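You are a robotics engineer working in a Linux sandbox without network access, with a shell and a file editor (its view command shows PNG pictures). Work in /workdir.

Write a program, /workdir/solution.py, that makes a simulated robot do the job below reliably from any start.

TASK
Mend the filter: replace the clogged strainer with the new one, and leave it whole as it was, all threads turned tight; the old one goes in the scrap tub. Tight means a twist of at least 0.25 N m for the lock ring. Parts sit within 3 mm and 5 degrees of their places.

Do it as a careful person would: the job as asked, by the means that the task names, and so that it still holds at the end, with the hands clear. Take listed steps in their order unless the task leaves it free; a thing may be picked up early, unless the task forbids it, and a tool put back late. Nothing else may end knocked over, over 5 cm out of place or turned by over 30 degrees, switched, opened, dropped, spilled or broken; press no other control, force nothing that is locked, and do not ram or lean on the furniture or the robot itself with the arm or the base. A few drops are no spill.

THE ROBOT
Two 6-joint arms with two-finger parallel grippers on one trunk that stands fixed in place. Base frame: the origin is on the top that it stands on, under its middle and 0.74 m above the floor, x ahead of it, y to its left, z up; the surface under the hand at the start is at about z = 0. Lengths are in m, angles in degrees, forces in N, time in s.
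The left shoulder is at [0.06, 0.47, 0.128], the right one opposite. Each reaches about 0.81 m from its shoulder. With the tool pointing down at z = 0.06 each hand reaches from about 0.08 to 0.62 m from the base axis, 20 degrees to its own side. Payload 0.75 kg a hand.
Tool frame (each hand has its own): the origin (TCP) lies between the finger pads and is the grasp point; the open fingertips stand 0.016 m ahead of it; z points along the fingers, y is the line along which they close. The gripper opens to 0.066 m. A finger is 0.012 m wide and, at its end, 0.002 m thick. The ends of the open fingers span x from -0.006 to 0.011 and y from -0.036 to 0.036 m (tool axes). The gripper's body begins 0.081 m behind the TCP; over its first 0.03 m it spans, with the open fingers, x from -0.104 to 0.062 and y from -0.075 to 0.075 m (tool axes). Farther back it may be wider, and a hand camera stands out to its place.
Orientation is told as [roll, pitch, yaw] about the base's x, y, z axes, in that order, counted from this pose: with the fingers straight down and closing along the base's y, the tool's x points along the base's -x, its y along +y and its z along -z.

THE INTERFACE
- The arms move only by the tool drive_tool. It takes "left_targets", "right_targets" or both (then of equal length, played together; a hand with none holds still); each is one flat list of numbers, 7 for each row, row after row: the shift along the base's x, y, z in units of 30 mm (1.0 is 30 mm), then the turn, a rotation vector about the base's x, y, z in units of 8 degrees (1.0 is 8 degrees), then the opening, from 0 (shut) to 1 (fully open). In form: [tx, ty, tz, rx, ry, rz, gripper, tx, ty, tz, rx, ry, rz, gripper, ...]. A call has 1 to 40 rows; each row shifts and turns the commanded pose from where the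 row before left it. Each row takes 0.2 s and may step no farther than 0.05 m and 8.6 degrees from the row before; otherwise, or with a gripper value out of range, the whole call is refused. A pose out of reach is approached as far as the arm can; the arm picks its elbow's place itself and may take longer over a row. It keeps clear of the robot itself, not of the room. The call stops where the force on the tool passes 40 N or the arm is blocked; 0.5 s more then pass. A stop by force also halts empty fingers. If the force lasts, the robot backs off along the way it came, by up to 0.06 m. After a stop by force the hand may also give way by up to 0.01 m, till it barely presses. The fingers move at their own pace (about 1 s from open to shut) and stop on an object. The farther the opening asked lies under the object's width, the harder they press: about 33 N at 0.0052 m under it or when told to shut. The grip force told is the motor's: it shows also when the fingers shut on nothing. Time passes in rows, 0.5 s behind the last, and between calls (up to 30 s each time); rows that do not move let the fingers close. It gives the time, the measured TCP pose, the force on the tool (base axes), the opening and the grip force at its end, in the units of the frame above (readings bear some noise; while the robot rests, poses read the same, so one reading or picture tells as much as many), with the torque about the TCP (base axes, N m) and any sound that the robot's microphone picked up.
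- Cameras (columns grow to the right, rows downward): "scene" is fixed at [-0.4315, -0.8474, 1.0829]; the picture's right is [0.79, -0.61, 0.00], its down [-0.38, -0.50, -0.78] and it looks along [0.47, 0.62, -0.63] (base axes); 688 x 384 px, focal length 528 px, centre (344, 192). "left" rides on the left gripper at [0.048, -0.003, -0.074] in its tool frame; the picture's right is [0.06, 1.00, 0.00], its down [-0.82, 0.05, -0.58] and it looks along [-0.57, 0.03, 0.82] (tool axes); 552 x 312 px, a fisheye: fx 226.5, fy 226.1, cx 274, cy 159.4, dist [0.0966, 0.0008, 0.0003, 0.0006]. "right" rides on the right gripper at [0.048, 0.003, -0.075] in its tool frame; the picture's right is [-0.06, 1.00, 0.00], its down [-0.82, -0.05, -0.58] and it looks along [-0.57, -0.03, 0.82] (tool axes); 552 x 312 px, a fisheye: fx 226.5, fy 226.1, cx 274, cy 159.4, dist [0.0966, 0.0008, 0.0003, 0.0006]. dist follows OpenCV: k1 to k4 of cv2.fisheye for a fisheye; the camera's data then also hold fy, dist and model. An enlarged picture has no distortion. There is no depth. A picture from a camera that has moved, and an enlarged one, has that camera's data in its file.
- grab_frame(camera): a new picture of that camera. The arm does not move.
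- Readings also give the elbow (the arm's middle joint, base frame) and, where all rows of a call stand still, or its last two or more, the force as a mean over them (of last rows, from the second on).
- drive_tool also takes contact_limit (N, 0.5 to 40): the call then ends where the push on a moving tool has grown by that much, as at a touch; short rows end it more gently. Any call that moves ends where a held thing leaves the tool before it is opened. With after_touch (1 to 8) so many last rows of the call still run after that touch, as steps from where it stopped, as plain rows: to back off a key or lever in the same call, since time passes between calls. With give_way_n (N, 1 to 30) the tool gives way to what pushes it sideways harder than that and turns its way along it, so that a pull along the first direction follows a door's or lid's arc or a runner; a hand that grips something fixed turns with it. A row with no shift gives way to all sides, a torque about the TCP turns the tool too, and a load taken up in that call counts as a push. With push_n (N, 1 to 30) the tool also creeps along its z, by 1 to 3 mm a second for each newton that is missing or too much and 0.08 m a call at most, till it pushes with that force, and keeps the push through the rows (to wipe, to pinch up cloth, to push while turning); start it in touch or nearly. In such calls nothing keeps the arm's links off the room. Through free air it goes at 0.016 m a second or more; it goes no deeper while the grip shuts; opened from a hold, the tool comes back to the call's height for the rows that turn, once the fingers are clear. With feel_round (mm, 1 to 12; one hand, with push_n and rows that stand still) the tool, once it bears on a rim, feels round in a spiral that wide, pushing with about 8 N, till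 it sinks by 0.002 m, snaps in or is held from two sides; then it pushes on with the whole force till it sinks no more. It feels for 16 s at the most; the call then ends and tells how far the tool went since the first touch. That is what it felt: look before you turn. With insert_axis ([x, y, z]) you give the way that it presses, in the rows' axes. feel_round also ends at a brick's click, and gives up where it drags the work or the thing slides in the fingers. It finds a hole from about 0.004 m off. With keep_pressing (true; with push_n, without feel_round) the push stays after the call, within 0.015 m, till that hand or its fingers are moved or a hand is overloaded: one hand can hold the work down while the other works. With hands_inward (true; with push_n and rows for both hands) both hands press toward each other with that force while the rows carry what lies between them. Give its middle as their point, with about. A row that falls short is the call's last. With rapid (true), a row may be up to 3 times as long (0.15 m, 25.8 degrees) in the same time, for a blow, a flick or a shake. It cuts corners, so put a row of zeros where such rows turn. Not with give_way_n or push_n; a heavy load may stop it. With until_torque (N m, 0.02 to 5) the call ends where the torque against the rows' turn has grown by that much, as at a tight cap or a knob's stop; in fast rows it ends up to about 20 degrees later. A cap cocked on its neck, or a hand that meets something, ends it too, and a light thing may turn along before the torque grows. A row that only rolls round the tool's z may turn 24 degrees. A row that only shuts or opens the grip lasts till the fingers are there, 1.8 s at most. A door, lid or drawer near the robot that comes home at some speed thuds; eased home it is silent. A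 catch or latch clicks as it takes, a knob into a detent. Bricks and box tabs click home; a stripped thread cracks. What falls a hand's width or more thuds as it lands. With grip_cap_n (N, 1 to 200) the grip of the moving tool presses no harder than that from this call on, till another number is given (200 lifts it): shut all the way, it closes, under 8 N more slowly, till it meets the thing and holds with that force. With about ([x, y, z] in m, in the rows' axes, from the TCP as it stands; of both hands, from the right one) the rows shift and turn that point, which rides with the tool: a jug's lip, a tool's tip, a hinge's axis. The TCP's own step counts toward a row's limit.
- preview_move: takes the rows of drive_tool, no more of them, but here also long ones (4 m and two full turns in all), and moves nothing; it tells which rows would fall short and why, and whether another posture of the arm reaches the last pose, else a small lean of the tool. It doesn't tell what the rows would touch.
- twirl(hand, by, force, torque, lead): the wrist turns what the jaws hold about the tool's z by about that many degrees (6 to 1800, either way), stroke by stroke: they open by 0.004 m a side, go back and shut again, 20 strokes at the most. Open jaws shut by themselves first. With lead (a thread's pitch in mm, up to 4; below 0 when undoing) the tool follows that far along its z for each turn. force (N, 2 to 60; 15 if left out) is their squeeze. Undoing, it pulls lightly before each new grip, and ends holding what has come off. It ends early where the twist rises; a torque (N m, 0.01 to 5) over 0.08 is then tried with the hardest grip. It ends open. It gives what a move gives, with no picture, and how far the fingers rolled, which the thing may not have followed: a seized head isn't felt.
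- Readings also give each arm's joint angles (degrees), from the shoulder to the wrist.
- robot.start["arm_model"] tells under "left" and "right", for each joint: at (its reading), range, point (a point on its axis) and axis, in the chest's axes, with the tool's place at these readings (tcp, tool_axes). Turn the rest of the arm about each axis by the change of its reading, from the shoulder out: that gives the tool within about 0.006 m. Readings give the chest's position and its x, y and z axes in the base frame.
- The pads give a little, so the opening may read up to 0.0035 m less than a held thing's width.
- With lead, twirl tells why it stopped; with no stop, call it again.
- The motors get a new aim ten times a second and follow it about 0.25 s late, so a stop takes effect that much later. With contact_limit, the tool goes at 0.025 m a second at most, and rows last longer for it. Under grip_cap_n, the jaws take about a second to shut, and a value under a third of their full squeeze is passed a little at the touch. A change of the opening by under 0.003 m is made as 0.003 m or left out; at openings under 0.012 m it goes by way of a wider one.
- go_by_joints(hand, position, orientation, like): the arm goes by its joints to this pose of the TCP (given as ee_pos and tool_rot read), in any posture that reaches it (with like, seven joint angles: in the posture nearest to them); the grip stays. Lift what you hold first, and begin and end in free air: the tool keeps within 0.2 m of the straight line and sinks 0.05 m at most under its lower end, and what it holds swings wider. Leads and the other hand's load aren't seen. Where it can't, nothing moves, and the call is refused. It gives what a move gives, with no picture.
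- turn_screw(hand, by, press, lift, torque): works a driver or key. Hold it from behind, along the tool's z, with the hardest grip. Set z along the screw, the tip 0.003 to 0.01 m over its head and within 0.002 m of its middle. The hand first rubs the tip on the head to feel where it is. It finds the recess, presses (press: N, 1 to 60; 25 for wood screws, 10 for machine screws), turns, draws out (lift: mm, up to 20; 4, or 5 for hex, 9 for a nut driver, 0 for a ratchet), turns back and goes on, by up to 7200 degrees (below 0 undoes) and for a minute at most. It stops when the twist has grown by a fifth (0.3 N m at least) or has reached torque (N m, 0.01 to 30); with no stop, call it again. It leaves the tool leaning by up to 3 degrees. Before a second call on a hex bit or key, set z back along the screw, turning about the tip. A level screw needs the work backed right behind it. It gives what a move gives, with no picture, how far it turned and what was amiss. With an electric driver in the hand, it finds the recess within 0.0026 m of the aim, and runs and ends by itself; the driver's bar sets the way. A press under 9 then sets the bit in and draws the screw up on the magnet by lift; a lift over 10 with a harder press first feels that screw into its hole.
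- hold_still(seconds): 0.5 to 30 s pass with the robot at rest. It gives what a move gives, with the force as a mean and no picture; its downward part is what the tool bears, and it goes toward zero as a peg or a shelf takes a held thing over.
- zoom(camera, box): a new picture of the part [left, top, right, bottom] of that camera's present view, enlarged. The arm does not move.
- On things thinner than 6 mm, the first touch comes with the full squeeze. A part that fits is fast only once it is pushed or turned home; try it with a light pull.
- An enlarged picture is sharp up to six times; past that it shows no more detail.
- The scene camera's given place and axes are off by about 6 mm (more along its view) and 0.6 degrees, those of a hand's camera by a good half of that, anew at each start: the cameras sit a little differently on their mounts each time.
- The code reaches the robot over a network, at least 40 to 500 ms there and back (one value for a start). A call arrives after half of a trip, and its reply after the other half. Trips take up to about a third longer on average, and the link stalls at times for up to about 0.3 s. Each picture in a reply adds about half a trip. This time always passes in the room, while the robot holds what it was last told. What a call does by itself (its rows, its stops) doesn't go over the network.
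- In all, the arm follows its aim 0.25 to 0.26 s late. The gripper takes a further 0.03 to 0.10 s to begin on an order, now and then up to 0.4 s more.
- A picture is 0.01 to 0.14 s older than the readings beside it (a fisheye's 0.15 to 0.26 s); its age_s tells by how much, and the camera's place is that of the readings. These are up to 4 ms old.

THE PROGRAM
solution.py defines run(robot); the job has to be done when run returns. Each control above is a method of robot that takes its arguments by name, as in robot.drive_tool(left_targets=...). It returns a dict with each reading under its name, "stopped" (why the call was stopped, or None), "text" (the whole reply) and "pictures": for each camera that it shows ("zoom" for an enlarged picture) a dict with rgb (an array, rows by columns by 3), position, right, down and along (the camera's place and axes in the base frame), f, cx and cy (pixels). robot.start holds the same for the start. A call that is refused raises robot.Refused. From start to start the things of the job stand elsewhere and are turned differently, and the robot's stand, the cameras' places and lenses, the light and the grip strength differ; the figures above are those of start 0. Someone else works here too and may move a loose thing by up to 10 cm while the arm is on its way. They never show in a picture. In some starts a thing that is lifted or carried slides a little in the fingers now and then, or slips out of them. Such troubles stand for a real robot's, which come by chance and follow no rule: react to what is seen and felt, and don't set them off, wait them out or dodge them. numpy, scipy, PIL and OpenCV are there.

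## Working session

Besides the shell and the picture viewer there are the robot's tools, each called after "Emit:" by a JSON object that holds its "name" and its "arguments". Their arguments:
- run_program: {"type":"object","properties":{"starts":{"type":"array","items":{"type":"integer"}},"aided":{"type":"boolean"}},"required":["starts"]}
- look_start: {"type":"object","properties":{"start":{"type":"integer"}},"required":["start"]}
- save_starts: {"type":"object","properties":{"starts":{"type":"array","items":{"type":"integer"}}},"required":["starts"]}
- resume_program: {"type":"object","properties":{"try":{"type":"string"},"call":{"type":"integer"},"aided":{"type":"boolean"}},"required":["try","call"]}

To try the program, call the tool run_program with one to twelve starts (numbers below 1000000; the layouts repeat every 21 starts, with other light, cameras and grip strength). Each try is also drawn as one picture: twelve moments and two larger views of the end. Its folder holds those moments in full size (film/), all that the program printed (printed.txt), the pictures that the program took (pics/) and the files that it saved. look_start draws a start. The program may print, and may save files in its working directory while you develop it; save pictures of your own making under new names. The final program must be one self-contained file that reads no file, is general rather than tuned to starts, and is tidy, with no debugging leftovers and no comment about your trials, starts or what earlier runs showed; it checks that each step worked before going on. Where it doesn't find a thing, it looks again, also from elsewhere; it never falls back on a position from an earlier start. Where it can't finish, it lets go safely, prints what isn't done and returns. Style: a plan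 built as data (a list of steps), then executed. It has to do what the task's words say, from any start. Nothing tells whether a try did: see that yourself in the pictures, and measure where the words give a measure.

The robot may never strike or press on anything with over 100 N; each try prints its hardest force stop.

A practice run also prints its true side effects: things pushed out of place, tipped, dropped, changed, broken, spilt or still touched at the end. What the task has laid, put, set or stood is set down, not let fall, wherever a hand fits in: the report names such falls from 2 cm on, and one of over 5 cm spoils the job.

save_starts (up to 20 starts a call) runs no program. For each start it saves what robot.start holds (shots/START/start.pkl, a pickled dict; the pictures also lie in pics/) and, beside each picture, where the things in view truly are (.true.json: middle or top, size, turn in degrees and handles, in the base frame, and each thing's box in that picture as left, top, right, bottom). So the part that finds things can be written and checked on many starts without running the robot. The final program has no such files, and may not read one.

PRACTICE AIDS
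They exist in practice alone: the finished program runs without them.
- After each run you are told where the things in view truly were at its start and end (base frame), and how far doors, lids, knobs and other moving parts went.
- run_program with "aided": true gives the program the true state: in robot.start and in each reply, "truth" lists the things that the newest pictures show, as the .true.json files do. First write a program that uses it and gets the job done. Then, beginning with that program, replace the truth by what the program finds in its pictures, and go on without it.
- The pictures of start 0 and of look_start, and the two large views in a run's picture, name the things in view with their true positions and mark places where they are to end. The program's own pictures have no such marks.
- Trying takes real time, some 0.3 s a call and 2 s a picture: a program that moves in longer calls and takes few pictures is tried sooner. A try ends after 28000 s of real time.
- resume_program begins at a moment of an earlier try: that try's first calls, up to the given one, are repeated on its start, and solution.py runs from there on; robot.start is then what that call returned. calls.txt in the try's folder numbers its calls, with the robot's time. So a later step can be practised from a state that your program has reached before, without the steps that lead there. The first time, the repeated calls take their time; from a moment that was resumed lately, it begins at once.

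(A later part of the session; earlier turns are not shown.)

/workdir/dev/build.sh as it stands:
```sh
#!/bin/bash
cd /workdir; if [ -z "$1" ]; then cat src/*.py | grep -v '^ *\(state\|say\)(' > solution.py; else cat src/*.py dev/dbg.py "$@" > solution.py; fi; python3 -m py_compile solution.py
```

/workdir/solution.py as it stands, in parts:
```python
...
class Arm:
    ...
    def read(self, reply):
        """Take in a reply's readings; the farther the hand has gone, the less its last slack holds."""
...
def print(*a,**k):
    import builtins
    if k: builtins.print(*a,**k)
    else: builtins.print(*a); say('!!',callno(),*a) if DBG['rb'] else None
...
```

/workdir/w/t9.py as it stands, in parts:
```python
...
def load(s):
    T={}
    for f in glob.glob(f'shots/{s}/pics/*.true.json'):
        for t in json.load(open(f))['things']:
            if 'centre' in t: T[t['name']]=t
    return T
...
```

Emit:
{"name": "run_program", "arguments": {"starts": [96], "aided": true}}

```text
start 96: the program ran to its end; ended at 1154 s after 683 calls; force stops 0; side effects: none; picture: runs/055_start96/film.png
truly, at the start (base frame, m): filter canister middle [0.186, 0.079, 0.058], turned -86.0 degrees; strainer middle [0.032, -0.245, 0.019], turned -93.0 degrees; filter lid middle [0.186, 0.079, 0.136], turned -86.0 degrees; lock ring middle [0.186, 0.079, 0.112], turned -86.0 degrees; red magnet middle [0.186, 0.079, 0.111], turned -86.0 degrees; scrap tub top [0.163, 0.283, 0.004], turned -85.0 degrees; leaflet middle [0.425, 0.358, 0.133], turned -96.0 degrees; scrap tub middle [0.163, 0.283, 0.025], turned -85.0 degrees; service board middle [0.217, -0.235, 0.027], turned -92.0 degrees
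truly, at the end (base frame, m): filter canister middle [0.189, 0.078, 0.058], turned -85.0 degrees; strainer middle [0.189, 0.078, 0.072], turned 151.0 degrees; magnet sheath middle [0.189, 0.078, 0.095], turned -84.0 degrees; filter lid middle [0.189, 0.078, 0.136], turned -75.0 degrees; lock ring middle [0.189, 0.078, 0.112], turned -40.0 degrees; red magnet middle [0.189, 0.078, 0.111], turned -75.0 degrees; clogged strainer middle [0.154, 0.299, 0.022], turned 5.0 degrees; scrap tub top [0.163, 0.283, 0.004], turned -85.0 degrees; scrap tub middle [0.163, 0.283, 0.025], turned -85.0 degrees; service board middle [0.217, -0.235, 0.027], turned -92.0 degrees; leaflet middle [0.425, 0.358, 0.133], turned -96.0 degrees
Trying to lay the clogged strainer in the tub: the left arm was stopped: stopped in row 5 (left hand): the held thing left the tool; the commanded pose is now the measured one
Trying to put the sheath back: the right arm was stopped: stopped in row 6 (right hand): the held thing left the tool; the commanded pose is now the measured one
Trying to put the sheath back: the right arm was stopped: stopped in row 5 (right hand): the held thing left the tool; the commanded pose is now the measured one
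Trying to put the sheath back: the right arm was stopped: stopped in row 6 (right hand): the held thing left the tool; the commanded pose is now the measured one
DONE
```

```bash
cd /workdir; sed -n '/== 1 /,/== 2 /p' runs/055_start96/out.txt | cut -c1-190; grep -n "^!!\|^==" runs/055_start96/out.txt | cut -c1-170
```

```text
== 1 have the new strainer standing ready call 22
CKPT  call 22
  fit18 c26 R new strainer 0.88  [-0.4 -4.9 -0.1] [-0.   0.1] 0.3s
  fit19 c28 R new strainer 0.79  [ 0.1  0.1 -0. ] [ 0. -0.] 0.1s
  fit20 c32 R new strainer 0.48  [ 0.2 -0.4  0.6] [-0.1  0. ] 0.5s
[33] reached right p [ -34.4 -242.1   26.6] miss [ 0.1 -1.  -0.2] [-0.1 -0.  -0.1] F [-0.5 -1.   0.7] T [ 0.04  0.02 -0.04] o 55.0
  fit21 c38 R new strainer 0.81  [-0.2  1.9  1.2] [-0.3 -0. ] 0.1s
  fit22 c38 R board 1.00  [-0.4 -0.1  0.6] [-0.2 -0.1] 0.1s
[38] hover [ 1.1 -2.1  9.8] right p [ 147.8 -297.4  163.3]  F [-1.4 -0.1  0.3] T [-0.04 -0.03  0.05] o 35.0
      est-true [0.9 0.2 1.8] tilt 1 1.2
  fit23 c40 R new strainer 0.83  [-0.   0.1 -0.2] [-0.   0.2] 0.1s
  fit24 c40 R board 1.00  [-0.  -0.3 -0.2] [0. 0.] 0.1s
[40] hover [ 0.6 -0.3 -0. ] right p [ 150.  -296.5  153.4]  F [-0.8 -0.4  0.7] T [-0.01  0.06  0.04] o 35.0
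      est-true [ 0.6 -0.4  2. ] tilt 0 0.1
  fit25 c42 R new strainer 0.88  [ 0.  -0.  -0.1] [-0.   0.1] 0.1s
  fit26 c42 R board 0.99  [-0.   0.1  0. ] [0. 0.] 0.2s
[42] rise 13 [-0.5  0.6 -0.4] right p [ 149.3 -295.5  139.9]  F [ 2.2 -0.3  1.3] T [-0.05  0.08 -0.04] o 35.0
      est-true [ 1.6 -0.4  1.6] tilt 0 0.1
  fit27 c44 R new strainer 0.87  [ 0.1 -0.  -0.2] [-0.   0.2] 0.1s
  fit28 c44 R board 0.98  [-0.3 -0.1  0.1] [0.1 0. ] 0.2s
[44] rise 2 [ 0.2 -0.2 -0.3] right p [ 149.9 -295.9  129. ]  F [0.3 1.1 1.8] T [-0.02  0.02  0.04] o 35.0
      est-true [1.2 0.1 1.7] tilt 1 0.2
[44] release [ 0.2 -0.2  1.7] right p [ 149.9 -295.9  129. ]  F [0.3 1.1 1.8] T [-0.02  0.02  0.04] o 35.0
  fit29 c49 R board 0.96  [-0.3 -0.5 -0.1] [ 0.  -0.1] 0.3s
  fit30 c49 R new strainer 0.95  [ 0.  -0.  -0.1] [-0.  0.] 0.2s
   truth filter canister [186  79  58] y-86 t0 | strainer [ 148 -298   69] y-167 t0 | filter lid [186  79 136] y-86 t0 | lock ring [186  79 112] y-86 t0 | red magnet [186  79 111] y-86 t0
== 2 undo the ring and take off the lid with the magnet call 51
1:== 0 find the things call 0
21:== 1 have the new strainer standing ready call 22
47:== 2 undo the ring and take off the lid with the magnet call 51
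124:== 3 take out the sheath call 201
162:== 4 lay the clogged strainer in the tub call 235
174:!! 254 Trying to lay the clogged strainer in the tub: the left arm was stopped: stopped in row 5 (left hand): the held thing left the tool; the commanded pose is now 
222:== 5 put the new strainer in call 326
271:== 6 put the sheath back call 364
281:!! 378 Trying to put the sheath back: the right arm was stopped: stopped in row 6 (right hand): the held thing left the tool; the commanded pose is now the measured o
296:!! 413 Trying to put the sheath back: the right arm was stopped: stopped in row 5 (right hand): the held thing left the tool; the commanded pose is now the measured o
311:!! 448 Trying to put the sheath back: the right arm was stopped: stopped in row 6 (right hand): the held thing left the tool; the commanded pose is now the measured o
365:== 7 put the lid back with the magnet call 510
420:== 8 tighten the ring call 554
481:== 9 clear the hands call 681
484:!! 683 DONE
```

View /workdir/runs/055_start96/film.png

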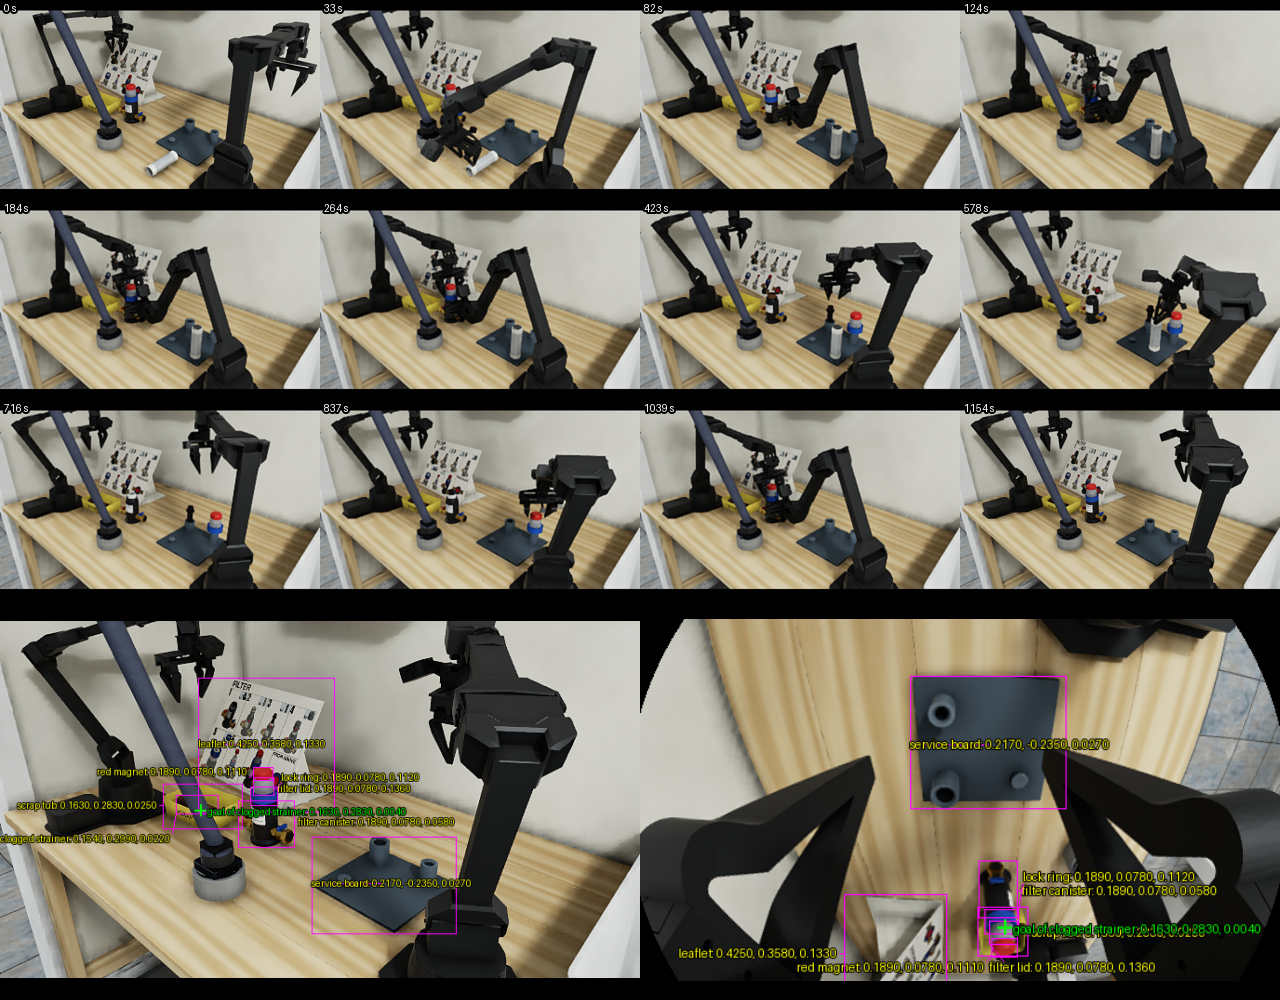

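```bash
cd /workdir; sed -n '162,176p;271,335p' runs/055_start96/out.txt | cut -c1-200 | grep -v "fit"; dev/build.sh; awk 'length>110' solution.py | wc -l; wc -l solution.py; grep -n "state(\|say(\|relative(" solution.py; python3 - <<'E'
import ast,re
s=open('/workdir/solution.py').read(); t=ast.parse(s)
names=set(re.findall(r'[A-Za-z_]\w*',s))
defs=[n.name for n in ast.walk(t) if isinstance(n,(ast.FunctionDef,ast.ClassDef))]+[x.id for n in t.body if isinstance(n,ast.Assign) for tg in n.targets for x in ast.walk(tg) if isinstance(x,ast.Name)]
print('unused:',[d for d in defs if len(re.findall(r'\b'+d+r'\b',s))<2])
E
```

```text
== 4 lay the clogged strainer in the tub call 235
CKPT  call 235
[251] reached left p [188.1  81.5 131.4] miss [-0.2  0.   0. ] [0.2 0.3 0.2] F [-0.1  3.5  1.2] T [-0.05  0.01 -0.03] o 54.1
   # 254 drive_tool stopped in row 5 (left hand): the held thing left the tool; the commanded pose is now the measured one []
!! 254 Trying to lay the clogged strainer in the tub: the left arm was stopped: stopped in row 5 (left hand): the held thing left the tool; the commanded pose is now the measured one
CKPT recover call 254
== 6 put the sheath back call 364
CKPT  call 364
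[376] reached right p [ 279.2 -178.6  125. ] miss [-0.2 -0.  -0.6] [-0.3 -0.   0.1] F [ 0.5 -0.1  1.5] T [-0.03 -0.01  0.04] o 40.9
   # 378 drive_tool stopped in row 6 (right hand): the held thing left the tool; the commanded pose is now the measured one []
!! 378 Trying to put the sheath back: the right arm was stopped: stopped in row 6 (right hand): the held thing left the tool; the commanded pose is now the measured one
CKPT recover call 378
   truth filter canister [186  75  58] y-84 t0 | strainer [186  74  72] y151 t0 | filter lid [ 275 -296   94] y-107 t0 | lock ring [ 275 -296   71] y-66 t0 | magnet sheath [ 280 -177   64] y-99 t0 | c
[411] reached right p [ 281.  -180.   125.8] miss [ 0.6  0.1 -0.2] [ 0.2  0.  -0.5] F [ 2.8  1.9 -1. ] T [-0.02  0.   -0.02] o 42.1
   # 413 drive_tool stopped in row 5 (right hand): the held thing left the tool; the commanded pose is now the measured one []
!! 413 Trying to put the sheath back: the right arm was stopped: stopped in row 5 (right hand): the held thing left the tool; the commanded pose is now the measured one
CKPT recover call 413
   truth filter canister [186  75  58] y-84 t0 | strainer [186  74  72] y151 t0 | filter lid [ 275 -296   94] y-107 t0 | lock ring [ 275 -296   71] y-66 t0 | magnet sheath [ 278 -177   64] y-100 t0 | 
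[446] reached right p [ 277.3 -179.9  125.8] miss [-0.5 -0.  -0.3] [ 0.  -0.1  0.2] F [-0.2  1.3  1.7] T [-0.03  0.01  0.01] o 41.8
   # 448 drive_tool stopped in row 6 (right hand): the held thing left the tool; the commanded pose is now the measured one []
!! 448 Trying to put the sheath back: the right arm was stopped: stopped in row 6 (right hand): the held thing left the tool; the commanded pose is now the measured one
CKPT recover call 448
   truth filter canister [186  75  58] y-84 t0 | strainer [186  74  72] y151 t0 | filter lid [ 275 -296   94] y-107 t0 | lock ring [ 275 -296   71] y-66 t0 | magnet sheath [ 279 -178   64] y-99 t0 | c
[484] reached right p [ 278.  -181.3  126.3] miss [-0.4 -0.1  0.5] [-0.2 -0.  -0. ] F [0.2 0.1 1.3] T [-0.06  0.04 -0.02] o 41.8
[490] hover [-3.   1.9 14. ] right p [186.1  74.9 265.8]  F [-1.1 -4.5 -3.1] T [ 0.04 -0.05 -0.03] o 22.6
      est-true [-0.4 -0.1  1. ] tilt 1 0.4
[494] hover [ 0.5 -0.1 -0.8] right p [191.   73.1 251. ]  F [1.9 6.8 1.6] T [-0.03  0.    0.05] o 22.6
0
1800 solution.py
195:        with np.errstate(all="ignore"):
240:        with np.errstate(all="ignore"):
unused: []
```

```bash
cd /workdir; cp solution.py w/final_b.py; rm -rf w/src_056; cp -r src w/src_056
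```

```text
(no output)
```

Emit:
{"name": "run_program", "arguments": {"starts": [76,117,63,106,99,102,66,94,90,103]}}

```text
start 76: the program ran to its end; ended at 995 s after 624 calls; force stops 0; side effects: none; picture: runs/056_start76/film.png
truly, at the start (base frame, m): filter canister middle [0.139, 0.024, 0.058], turned -102.0 degrees; strainer middle [0.113, -0.302, 0.069], turned -94.0 degrees; filter lid middle [0.139, 0.024, 0.136], turned -102.0 degrees; lock ring middle [0.139, 0.024, 0.112], turned -102.0 degrees; red magnet middle [0.139, 0.024, 0.111], turned -102.0 degrees; scrap tub top [0.114, 0.243, 0.004], turned -97.0 degrees; leaflet middle [0.393, 0.355, 0.133], turned -89.0 degrees; scrap tub middle [0.114, 0.243, 0.025], turned -97.0 degrees; plug middle [0.542, -0.71, 0.134], turned -90.0 degrees; service board middle [0.159, -0.253, 0.027], turned -81.0 degrees
truly, at the end (base frame, m): filter canister middle [0.138, 0.024, 0.058], turned -98.0 degrees; filter lid middle [0.139, 0.025, 0.136], turned -99.0 degrees; lock ring middle [0.138, 0.024, 0.112], turned -61.0 degrees; red magnet middle [0.139, 0.025, 0.111], turned -99.0 degrees; clogged strainer middle [0.112, 0.249, 0.023], turned 173.0 degrees; scrap tub top [0.114, 0.243, 0.004], turned -97.0 degrees; leaflet middle [0.393, 0.355, 0.133], turned -89.0 degrees; scrap tub middle [0.114, 0.243, 0.025], turned -97.0 degrees; service board middle [0.159, -0.253, 0.027], turned -81.0 degrees
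Trying to put the new strainer in: the right arm was stopped: stopped in row 10 (right hand): the held thing left the tool; the commanded pose is now the measured one
Trying to put the new strainer in: the right arm was stopped: stopped in row 4 (right hand): the held thing left the tool; the commanded pose is now the measured one
The filter is mended.

start 117: the program ran to its end; ended at 954 s after 535 calls; force stops 0; side effects: none; picture: runs/056_start117/film.png
truly, at the start (base frame, m): filter canister middle [0.186, 0.079, 0.058], turned -86.0 degrees; strainer middle [0.032, -0.245, 0.019], turned -93.0 degrees; filter lid middle [0.186, 0.079, 0.136], turned -86.0 degrees; lock ring middle [0.186, 0.079, 0.112], turned -86.0 degrees; red magnet middle [0.186, 0.079, 0.111], turned -86.0 degrees; scrap tub top [0.163, 0.283, 0.004], turned -85.0 degrees; leaflet middle [0.425, 0.358, 0.133], turned -96.0 degrees; scrap tub middle [0.163, 0.283, 0.025], turned -85.0 degrees; service board middle [0.217, -0.235, 0.027], turned -92.0 degrees; plug middle [0.592, -0.66, 0.134], turned -90.0 degrees
truly, at the end (base frame, m): filter canister middle [0.185, 0.079, 0.058], turned -86.0 degrees; strainer middle [0.186, 0.08, 0.072], turned 33.0 degrees; filter lid middle [0.186, 0.079, 0.136], turned -62.0 degrees; lock ring middle [0.185, 0.079, 0.112], turned -24.0 degrees; red magnet middle [0.186, 0.079, 0.111], turned -62.0 degrees; clogged strainer middle [0.17, 0.3, 0.023], turned -175.0 degrees; scrap tub top [0.163, 0.283, 0.004], turned -85.0 degrees; scrap tub middle [0.163, 0.283, 0.025], turned -85.0 degrees; service board middle [0.217, -0.235, 0.027], turned -92.0 degrees; leaflet middle [0.425, 0.358, 0.133], turned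 -96.0 degrees
Trying to undo the ring and take off the lid with the magnet: the lid is not seen over the narrow socket
The filter is mended.

start 63: the program ran to its end; ended at 922 s after 578 calls; force stops 0; side effects: none; picture: runs/056_start63/film.png
truly, at the start (base frame, m): filter canister middle [0.129, 0.023, 0.058], turned -78.0 degrees; strainer middle [0.145, -0.233, 0.069], turned -163.0 degrees; filter lid middle [0.129, 0.023, 0.136], turned -78.0 degrees; lock ring middle [0.129, 0.023, 0.112], turned -78.0 degrees; red magnet middle [0.129, 0.023, 0.111], turned -78.0 degrees; scrap tub top [0.116, 0.257, 0.004], turned -95.0 degrees; leaflet middle [0.365, 0.337, 0.133], turned -90.0 degrees; plug middle [0.542, -0.71, 0.134], turned -90.0 degrees; service board middle [0.165, -0.25, 0.027], turned -98.0 degrees; scrap tub middle [0.116, 0.257, 0.025], turned -95.0 degrees
truly, at the end (base frame, m): filter canister middle [0.126, 0.025, 0.058], turned -75.0 degrees; strainer middle [0.126, 0.024, 0.072], turned -150.0 degrees; filter lid middle [0.126, 0.024, 0.136], turned -71.0 degrees; lock ring middle [0.126, 0.025, 0.112], turned -40.0 degrees; red magnet middle [0.126, 0.024, 0.111], turned -71.0 degrees; clogged strainer middle [0.12, 0.262, 0.023], turned 175.0 degrees; scrap tub top [0.116, 0.257, 0.004], turned -95.0 degrees; leaflet middle [0.365, 0.337, 0.133], turned -90.0 degrees; scrap tub middle [0.116, 0.257, 0.025], turned -95.0 degrees; service board middle [0.165, -0.25, 0.027], turned -98.0 degrees
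Trying to put the new strainer in: the right arm was stopped: stopped in row 6 (right hand): the held thing left the tool; the commanded pose is now the measured one
The filter is mended.

start 106: the program ran to its end; ended at 864 s after 530 calls; force stops 0; side effects: none; picture: runs/056_start106/film.png
truly, at the start (base frame, m): filter canister middle [0.254, 0.066, 0.058], turned -108.0 degrees; strainer middle [0.141, -0.206, 0.018], turned 85.0 degrees; filter lid middle [0.254, 0.066, 0.136], turned -108.0 degrees; lock ring middle [0.254, 0.066, 0.112], turned -108.0 degrees; red magnet middle [0.254, 0.066, 0.111], turned -108.0 degrees; scrap tub top [0.221, 0.273, 0.004], turned -81.0 degrees; leaflet middle [0.514, 0.375, 0.133], turned -103.0 degrees; scrap tub middle [0.221, 0.273, 0.025], turned -81.0 degrees; service board middle [0.315, -0.204, 0.027], turned -96.0 degrees; plug middle [0.642, -0.66, 0.134], turned -90.0 degrees
truly, at the end (base frame, m): filter canister middle [0.251, 0.065, 0.058], turned -110.0 degrees; strainer middle [0.252, 0.066, 0.072], turned -21.0 degrees; filter lid middle [0.252, 0.065, 0.136], turned -113.0 degrees; lock ring middle [0.251, 0.065, 0.112], turned -98.0 degrees; red magnet middle [0.252, 0.065, 0.111], turned -113.0 degrees; clogged strainer middle [0.228, 0.293, 0.022], turned -173.0 degrees; scrap tub top [0.221, 0.273, 0.004], turned -81.0 degrees; scrap tub middle [0.221, 0.273, 0.025], turned -81.0 degrees; service board middle [0.315, -0.204, 0.027], turned -96.0 degrees; leaflet middle [0.514, 0.375, 0.133], turned -103.0 degrees
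The filter is mended.

start 99: the program ran to its end; ended at 975 s after 522 calls; force stops 0; side effects: none; picture: runs/056_start99/film.png
truly, at the start (base frame, m): filter canister middle [0.27, 0.091, 0.058], turned -91.0 degrees; strainer middle [0.122, -0.258, 0.019], turned 99.0 degrees; filter lid middle [0.27, 0.091, 0.136], turned -91.0 degrees; lock ring middle [0.27, 0.091, 0.112], turned -91.0 degrees; red magnet middle [0.27, 0.091, 0.111], turned -91.0 degrees; scrap tub top [0.274, 0.298, 0.004], turned -96.0 degrees; leaflet middle [0.552, 0.379, 0.133], turned -106.0 degrees; scrap tub middle [0.274, 0.298, 0.025], turned -96.0 degrees; service board middle [0.309, -0.222, 0.027], turned -84.0 degrees
truly, at the end (base frame, m): filter canister middle [0.264, 0.094, 0.058], turned -89.0 degrees; strainer middle [0.263, 0.093, 0.072], turned 46.0 degrees; filter lid middle [0.264, 0.094, 0.136], turned -89.0 degrees; lock ring middle [0.264, 0.094, 0.112], turned -59.0 degrees; red magnet middle [0.264, 0.094, 0.111], turned -89.0 degrees; clogged strainer middle [0.274, 0.317, 0.023], turned 174.0 degrees; scrap tub top [0.274, 0.298, 0.004], turned -96.0 degrees; scrap tub middle [0.274, 0.298, 0.025], turned -96.0 degrees; service board middle [0.309, -0.222, 0.027], turned -84.0 degrees; leaflet middle [0.552, 0.379, 0.133], turned -106.0 degrees
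The filter is mended.

start 102: the program ran to its end; ended at 875 s after 548 calls; force stops 0; side effects: none; picture: runs/056_start102/film.png
truly, at the start (base frame, m): filter canister middle [0.245, 0.008, 0.058], turned -73.0 degrees; strainer middle [0.31, -0.084, 0.018], turned 167.0 degrees; filter lid middle [0.245, 0.008, 0.136], turned -73.0 degrees; lock ring middle [0.245, 0.008, 0.112], turned -73.0 degrees; red magnet middle [0.245, 0.008, 0.111], turned -73.0 degrees; scrap tub top [0.213, 0.219, 0.004], turned -79.0 degrees; scrap tub middle [0.213, 0.219, 0.025], turned -79.0 degrees; leaflet middle [0.444, 0.383, 0.133], turned -100.0 degrees; service board middle [0.24, -0.247, 0.027], turned -89.0 degrees
truly, at the end (base frame, m): filter canister middle [0.245, 0.011, 0.058], turned -71.0 degrees; strainer middle [0.245, 0.011, 0.072], turned -166.0 degrees; filter lid middle [0.245, 0.011, 0.136], turned -90.0 degrees; lock ring middle [0.245, 0.011, 0.112], turned -117.0 degrees; red magnet middle [0.245, 0.011, 0.111], turned -90.0 degrees; clogged strainer middle [0.199, 0.236, 0.022], turned 12.0 degrees; scrap tub top [0.213, 0.219, 0.004], turned -79.0 degrees; scrap tub middle [0.213, 0.219, 0.025], turned -79.0 degrees; service board middle [0.24, -0.247, 0.027], turned -89.0 degrees; leaflet middle [0.444, 0.383, 0.133], turned -100.0 degrees
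The filter is mended.

start 66: the program ran to its end; ended at 878 s after 519 calls; force stops 0; side effects: none; picture: runs/056_start66/film.png
truly, at the start (base frame, m): filter canister middle [0.257, 0.055, 0.058], turned -93.0 degrees; strainer middle [0.124, -0.248, 0.069], turned -157.0 degrees; filter lid middle [0.257, 0.055, 0.136], turned -93.0 degrees; lock ring middle [0.257, 0.055, 0.112], turned -93.0 degrees; red magnet middle [0.257, 0.055, 0.111], turned -93.0 degrees; scrap tub top [0.169, 0.248, 0.004], turned -82.0 degrees; leaflet middle [0.436, 0.415, 0.133], turned -81.0 degrees; service board middle [0.191, -0.229, 0.027], turned -66.0 degrees; scrap tub middle [0.169, 0.248, 0.025], turned -82.0 degrees
truly, at the end (base frame, m): filter canister middle [0.256, 0.064, 0.058], turned -89.0 degrees; strainer middle [0.256, 0.065, 0.072], turned -172.0 degrees; filter lid middle [0.256, 0.065, 0.136], turned -90.0 degrees; lock ring middle [0.256, 0.064, 0.112], turned -62.0 degrees; red magnet middle [0.256, 0.065, 0.111], turned -90.0 degrees; clogged strainer middle [0.163, 0.266, 0.023], turned -172.0 degrees; scrap tub top [0.169, 0.248, 0.004], turned -82.0 degrees; scrap tub middle [0.169, 0.248, 0.025], turned -82.0 degrees; service board middle [0.191, -0.229, 0.027], turned -66.0 degrees; leaflet middle [0.436, 0.415, 0.133], turned -81.0 degrees
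The filter is mended.

start 94: the program ran to its end; ended at 785 s after 490 calls; force stops 0; side effects: none; picture: runs/056_start94/film.png
truly, at the start (base frame, m): filter canister middle [0.212, -0.009, 0.058], turned -109.0 degrees; strainer middle [0.094, -0.252, 0.069], turned -154.0 degrees; filter lid middle [0.212, -0.009, 0.136], turned -109.0 degrees; lock ring middle [0.212, -0.009, 0.112], turned -109.0 degrees; red magnet middle [0.212, -0.009, 0.111], turned -109.0 degrees; scrap tub top [0.118, 0.206, 0.004], turned -88.0 degrees; leaflet middle [0.351, 0.317, 0.133], turned -87.0 degrees; scrap tub middle [0.118, 0.206, 0.025], turned -88.0 degrees; service board middle [0.16, -0.257, 0.027], turned -99.0 degrees
truly, at the end (base frame, m): filter canister middle [0.212, -0.005, 0.058], turned -113.0 degrees; filter lid middle [0.212, -0.005, 0.136], turned -111.0 degrees; lock ring middle [0.212, -0.005, 0.112], turned -105.0 degrees; red magnet middle [0.212, -0.005, 0.111], turned -111.0 degrees; clogged strainer middle [0.12, 0.215, 0.023], turned -179.0 degrees; scrap tub top [0.118, 0.206, 0.004], turned -88.0 degrees; leaflet middle [0.351, 0.317, 0.133], turned -87.0 degrees; service board middle [0.16, -0.257, 0.027], turned -99.0 degrees; scrap tub middle [0.118, 0.206, 0.025], turned -88.0 degrees
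The filter is mended.

start 90: the program ran to its end; ended at 819 s after 495 calls; force stops 0; side effects: none; picture: runs/056_start90/film.png
truly, at the start (base frame, m): filter canister middle [0.199, 0.03, 0.058], turned -88.0 degrees; strainer middle [0.103, -0.276, 0.069], turned -33.0 degrees; filter lid middle [0.199, 0.03, 0.136], turned -88.0 degrees; lock ring middle [0.199, 0.03, 0.112], turned -88.0 degrees; red magnet middle [0.199, 0.03, 0.111], turned -88.0 degrees; scrap tub top [0.122, 0.223, 0.004], turned -89.0 degrees; leaflet middle [0.403, 0.369, 0.133], turned -89.0 degrees; scrap tub middle [0.122, 0.223, 0.025], turned -89.0 degrees; service board middle [0.147, -0.25, 0.027], turned -81.0 degrees
truly, at the end (base frame, m): filter canister middle [0.204, 0.032, 0.058], turned -89.0 degrees; filter lid middle [0.204, 0.032, 0.136], turned -62.0 degrees; lock ring middle [0.204, 0.032, 0.112], turned -40.0 degrees; red magnet middle [0.204, 0.032, 0.111], turned -62.0 degrees; clogged strainer middle [0.112, 0.231, 0.022], turned 1.0 degrees; scrap tub top [0.122, 0.223, 0.004], turned -89.0 degrees; leaflet middle [0.403, 0.369, 0.133], turned -89.0 degrees; scrap tub middle [0.122, 0.223, 0.025], turned -89.0 degrees; service board middle [0.147, -0.25, 0.027], turned -81.0 degrees
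The filter is mended.

start 103: the program ran to its end; ended at 998 s after 498 calls; force stops 0; side effects: none; picture: runs/056_start103/film.png
truly, at the start (base frame, m): filter canister middle [0.199, 0.066, 0.058], turned -80.0 degrees; strainer middle [0.122, -0.245, 0.069], turned -60.0 degrees; filter lid middle [0.199, 0.066, 0.136], turned -80.0 degrees; lock ring middle [0.199, 0.066, 0.112], turned -80.0 degrees; red magnet middle [0.199, 0.066, 0.111], turned -80.0 degrees; scrap tub top [0.168, 0.271, 0.004], turned -84.0 degrees; leaflet middle [0.46, 0.421, 0.133], turned -98.0 degrees; scrap tub middle [0.168, 0.271, 0.025], turned -84.0 degrees; plug middle [0.592, -0.66, 0.134], turned -90.0 degrees; service board middle [0.205, -0.23, 0.027], turned -99.0 degrees
truly, at the end (base frame, m): filter canister middle [0.198, 0.067, 0.058], turned -84.0 degrees; filter lid middle [0.197, 0.066, 0.136], turned -84.0 degrees; lock ring middle [0.198, 0.067, 0.112], turned -66.0 degrees; red magnet middle [0.197, 0.066, 0.111], turned -84.0 degrees; clogged strainer middle [0.169, 0.291, 0.023], turned -174.0 degrees; scrap tub top [0.168, 0.271, 0.004], turned -84.0 degrees; scrap tub middle [0.168, 0.271, 0.025], turned -84.0 degrees; service board middle [0.205, -0.23, 0.027], turned -99.0 degrees; leaflet middle [0.46, 0.421, 0.133], turned -98.0 degrees
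The filter is mended.
```

```bash
cd /workdir; ls runs/056_start76/film; python3 - <<'E'
import cv2,numpy as np
rows=[]
for s in (76,117,63,106,99,102,66,94,90,103):
    im=cv2.imread(f'/workdir/runs/056_start{s}/film.png'); t=im[620:980,0:640]; t=cv2.resize(t,(560,315),interpolation=cv2.INTER_AREA)
    cv2.putText(t,str(s),(5,305),0,1,(0,0,255),2); rows.append(t)
rows+= [np.zeros_like(rows[0])]*2
cv2.imwrite('/workdir/w/a.png',np.vstack([np.hstack(rows[i:i+3]) for i in range(0,12,3)]))
E
for s in 76 117 63 106 99 102 66 94 90 103; do cmp runs/056_start$s/solution.py solution.py; done; grep -ln "break\|loose" dev/e*.py
```

```text
00_0s.png
01_39s.png
02_77s.png
03_117s.png
04_170s.png
05_249s.png
06_314s.png
07_434s.png
08_605s.png
09_748s.png
10_879s.png
11_995s.png
dev/e16.py
dev/e20.py
dev/e7.py
dev/e9.py
```

View /workdir/w/a.png

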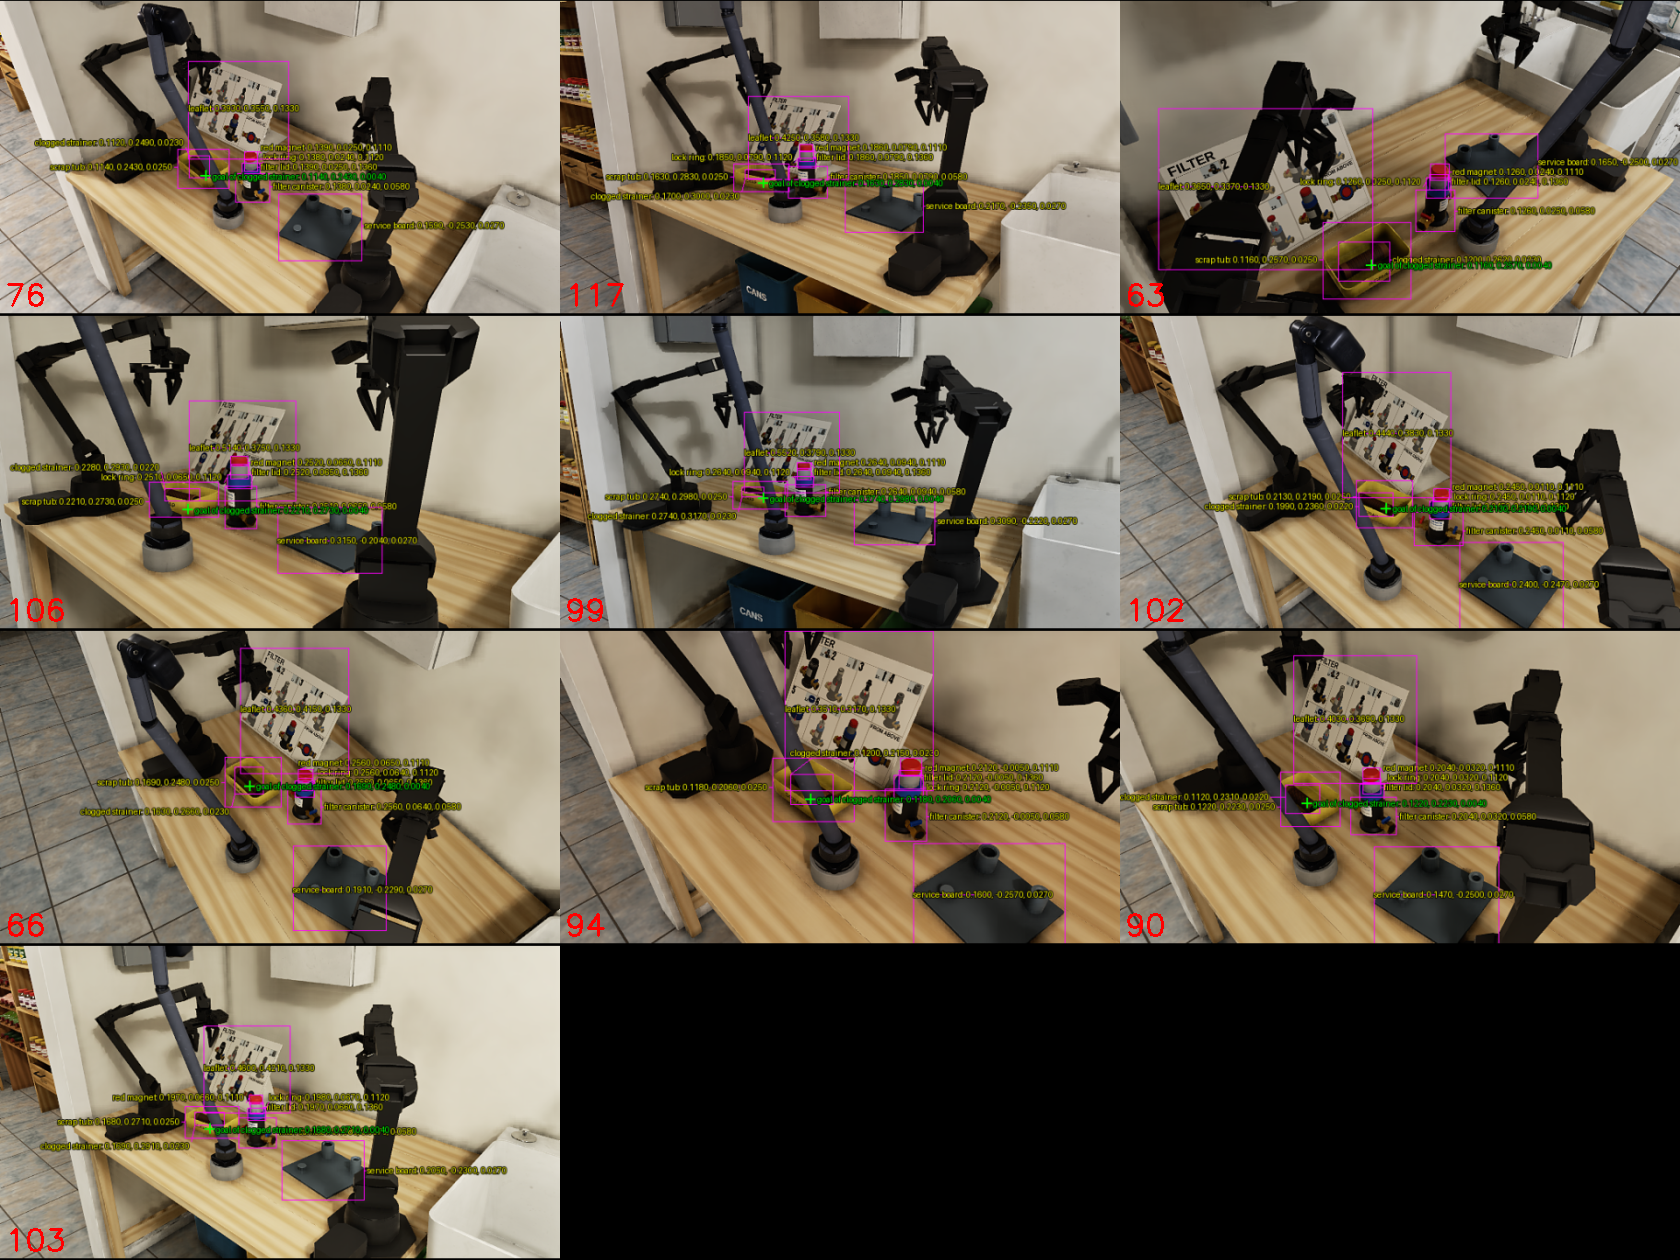

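```bash
cd /workdir; python3 - <<'E'
import cv2,numpy as np,glob,json,os
cols=[]
for s in (76,117,63,106,99,102,66,94,90,103):
    fs=sorted(glob.glob(f'runs/056_start{s}/pics/*_zoom.png'),key=lambda f:int(os.path.basename(f).split('_')[0]))
    G=[]
    for i,f in enumerate(fs):
        p=np.array(json.load(open(f[:-4]+'.json'))['position'])
        if np.linalg.norm(p-(0.196,0.378,0.374))<0.025:
            if G and i-G[-1][-1][0]<=2: G[-1].append((i,f))
            else: G.append([(i,f)])
    G=[g for g in G if len(g)>=3][-3:]
    t=[cv2.resize(cv2.imread(f),(170,170),interpolation=cv2.INTER_AREA) for f in (G[0][0][1],G[0][-1][1],G[1][0][1],G[1][-1][1],G[2][0][1],G[2][-1][1])]
    cv2.putText(t[0],str(s),(3,20),0,0.7,(0,0,255),2); cols.append(np.vstack(t))
cv2.imwrite('w/a.png',np.hstack(cols))
E
grep -n "hold_still" runs/056_start117/calls.txt; cat dev/e20.py | head -40; ls -t dev/e*.py w/*.py | head; ls runs/044*; head -c 1500 runs/044*/out.txt
```

```text
186:186 366.8 s hold_still
189:189 370.5 s hold_still
def run(robot):
    rb=Log(robot); DBG['rb']=rb
    J,_=restore(rb,36,136,37); R=J.right; lid=J.lid
    def show(tag):
        rb.grab_frame(camera='scene'); T=rb.truth
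        print(tag,'F',R.force.round(1),' | '.join(f"{n[-4:]} {(np.array(T[n]['centre'])*1e3).round().astype(int)} y{T[n]['yaw']:.0f}" for n in ('filter canister','filter lid','lock ring') if n in T))
    start=R.pose(); ax=lid.point()
    at=lambda z,a,x=0,y=0: moved(start,np.array([x,y,z])*MM,UP*a*DEG,ax)
    for x,y in [(0,0),(-3,0),(3,0),(0,-3),(0,3)]:
        R.go(at(30,15,x,y),speed=0.008,free=False); show(f'up {x} {y}')
        if R.force[2]<-8: break
        R.go(at(30,-15),at(-2,0),speed=0.008,free=False); show('   down')
    rb.save()
w/final_b.py
w/run.py
w/t13.py
w/t12.py
w/t11.py
w/t10.py
w/t9.py
w/t8.py
w/final_a.py
w/t7.py
calls.txt
film
film.png
fit001.jpg
fit002.jpg
fit003.jpg
fit004.jpg
fit005.jpg
fit006.jpg
fit007.jpg
log.pkl
out.txt
pics
printed.txt
servo.pkl
solution.py
  fit1 c646 R canister 0.51  [0.4 0.1 1.3] [-0.   0.1] 2.5s
  fit2 c648 R canister 0.45  [-0.  -0.3  1.1] [-0.  0.] 2.4s
  fit3 c651 R canister 0.57  [-0.3  0.2  1.9] [-0. -0.] 2.4s
[652] reached right p [213.5 -14.7  85.7] miss [-0.5 -0.2 -0.5] [-0.1  0.1 -0. ] F [-0.1 -3.2  1.7] T [ 0.08 -0.01 -0.03] o 65.8
  fit4 c657 L canister 0.77  [ 1.5  1.2 -0.1] [-0.   0.1] 1.1s
  fit5 c659 L canister 0.78  [0.6 0.4 0.1] [0.  0.1] 1.1s
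  fit6 c664 L canister 0.74  [0.7 0.8 0.1] [-0.  0.] 0.9s
[665] reached left p [218.7 -10.3 120. ] miss [ 0.4 -0.3  0.3] [-0.3 -0.1 -0. ] F [-0.5 -1.6  1.9] T [0.03 0.03 0.05] o 66.1
  fit7 c669 L canister 0.79  [-1.2  1.2 -0. ] [-0.1 -0.1] 0.9s
[671] gripped, ring 100.8 left p [221.   -5.9 119.7] miss [ 0.1  0.9 -1.1] [0.6 0.1 0.1] F [ 1.6 -3.5  0.1] T [ 0.21 -0.11  0.01] o 58.8
!! 671 idle 0.01 0.01 0.08499999999999999
[672] turned 0.5 rose -0.2 twist 0.32 R 0.36 left p [221.1  -5.9 119.6] miss [ 0.1 -0.1 -0.1] [-0.   0.  -0.9] F [ 1.4 -0.8 -0.1] T [-0.36  0.01 -0.4 ] o 58.8
!! 673 hand 0.6 L -0.40 R 0.36 ring -69 can -105
[674] turned 0.5 rose 0.1 twist 0.25 R 0.31 left p [221.1  -5.8 119.7] miss [-0.1  0.   0.1] [ 0.1  0.  -0.9] F [0.4 1.5 0.3] T [-0.51 -0.04 -0.33] o 58.8
!! 675 hand 1.2 L -0.33 R 0.31 ring -68 can -105
[676] turned 1.1 rose 0.0 twist 0.21 R 0.25 left p [221.2  -5.8 119.7] miss [ 0.1 -0.1 -0. ] [-0.  -0.1 -0.5] F [ 1.9  0.8 -0.9] T [-0.41  0.14 -0.3 ] o 58.8
!! 677 hand 2.2 L -0.30 R 0.25 ring -67 can -105
[678] turned 0.9 rose 0.
```

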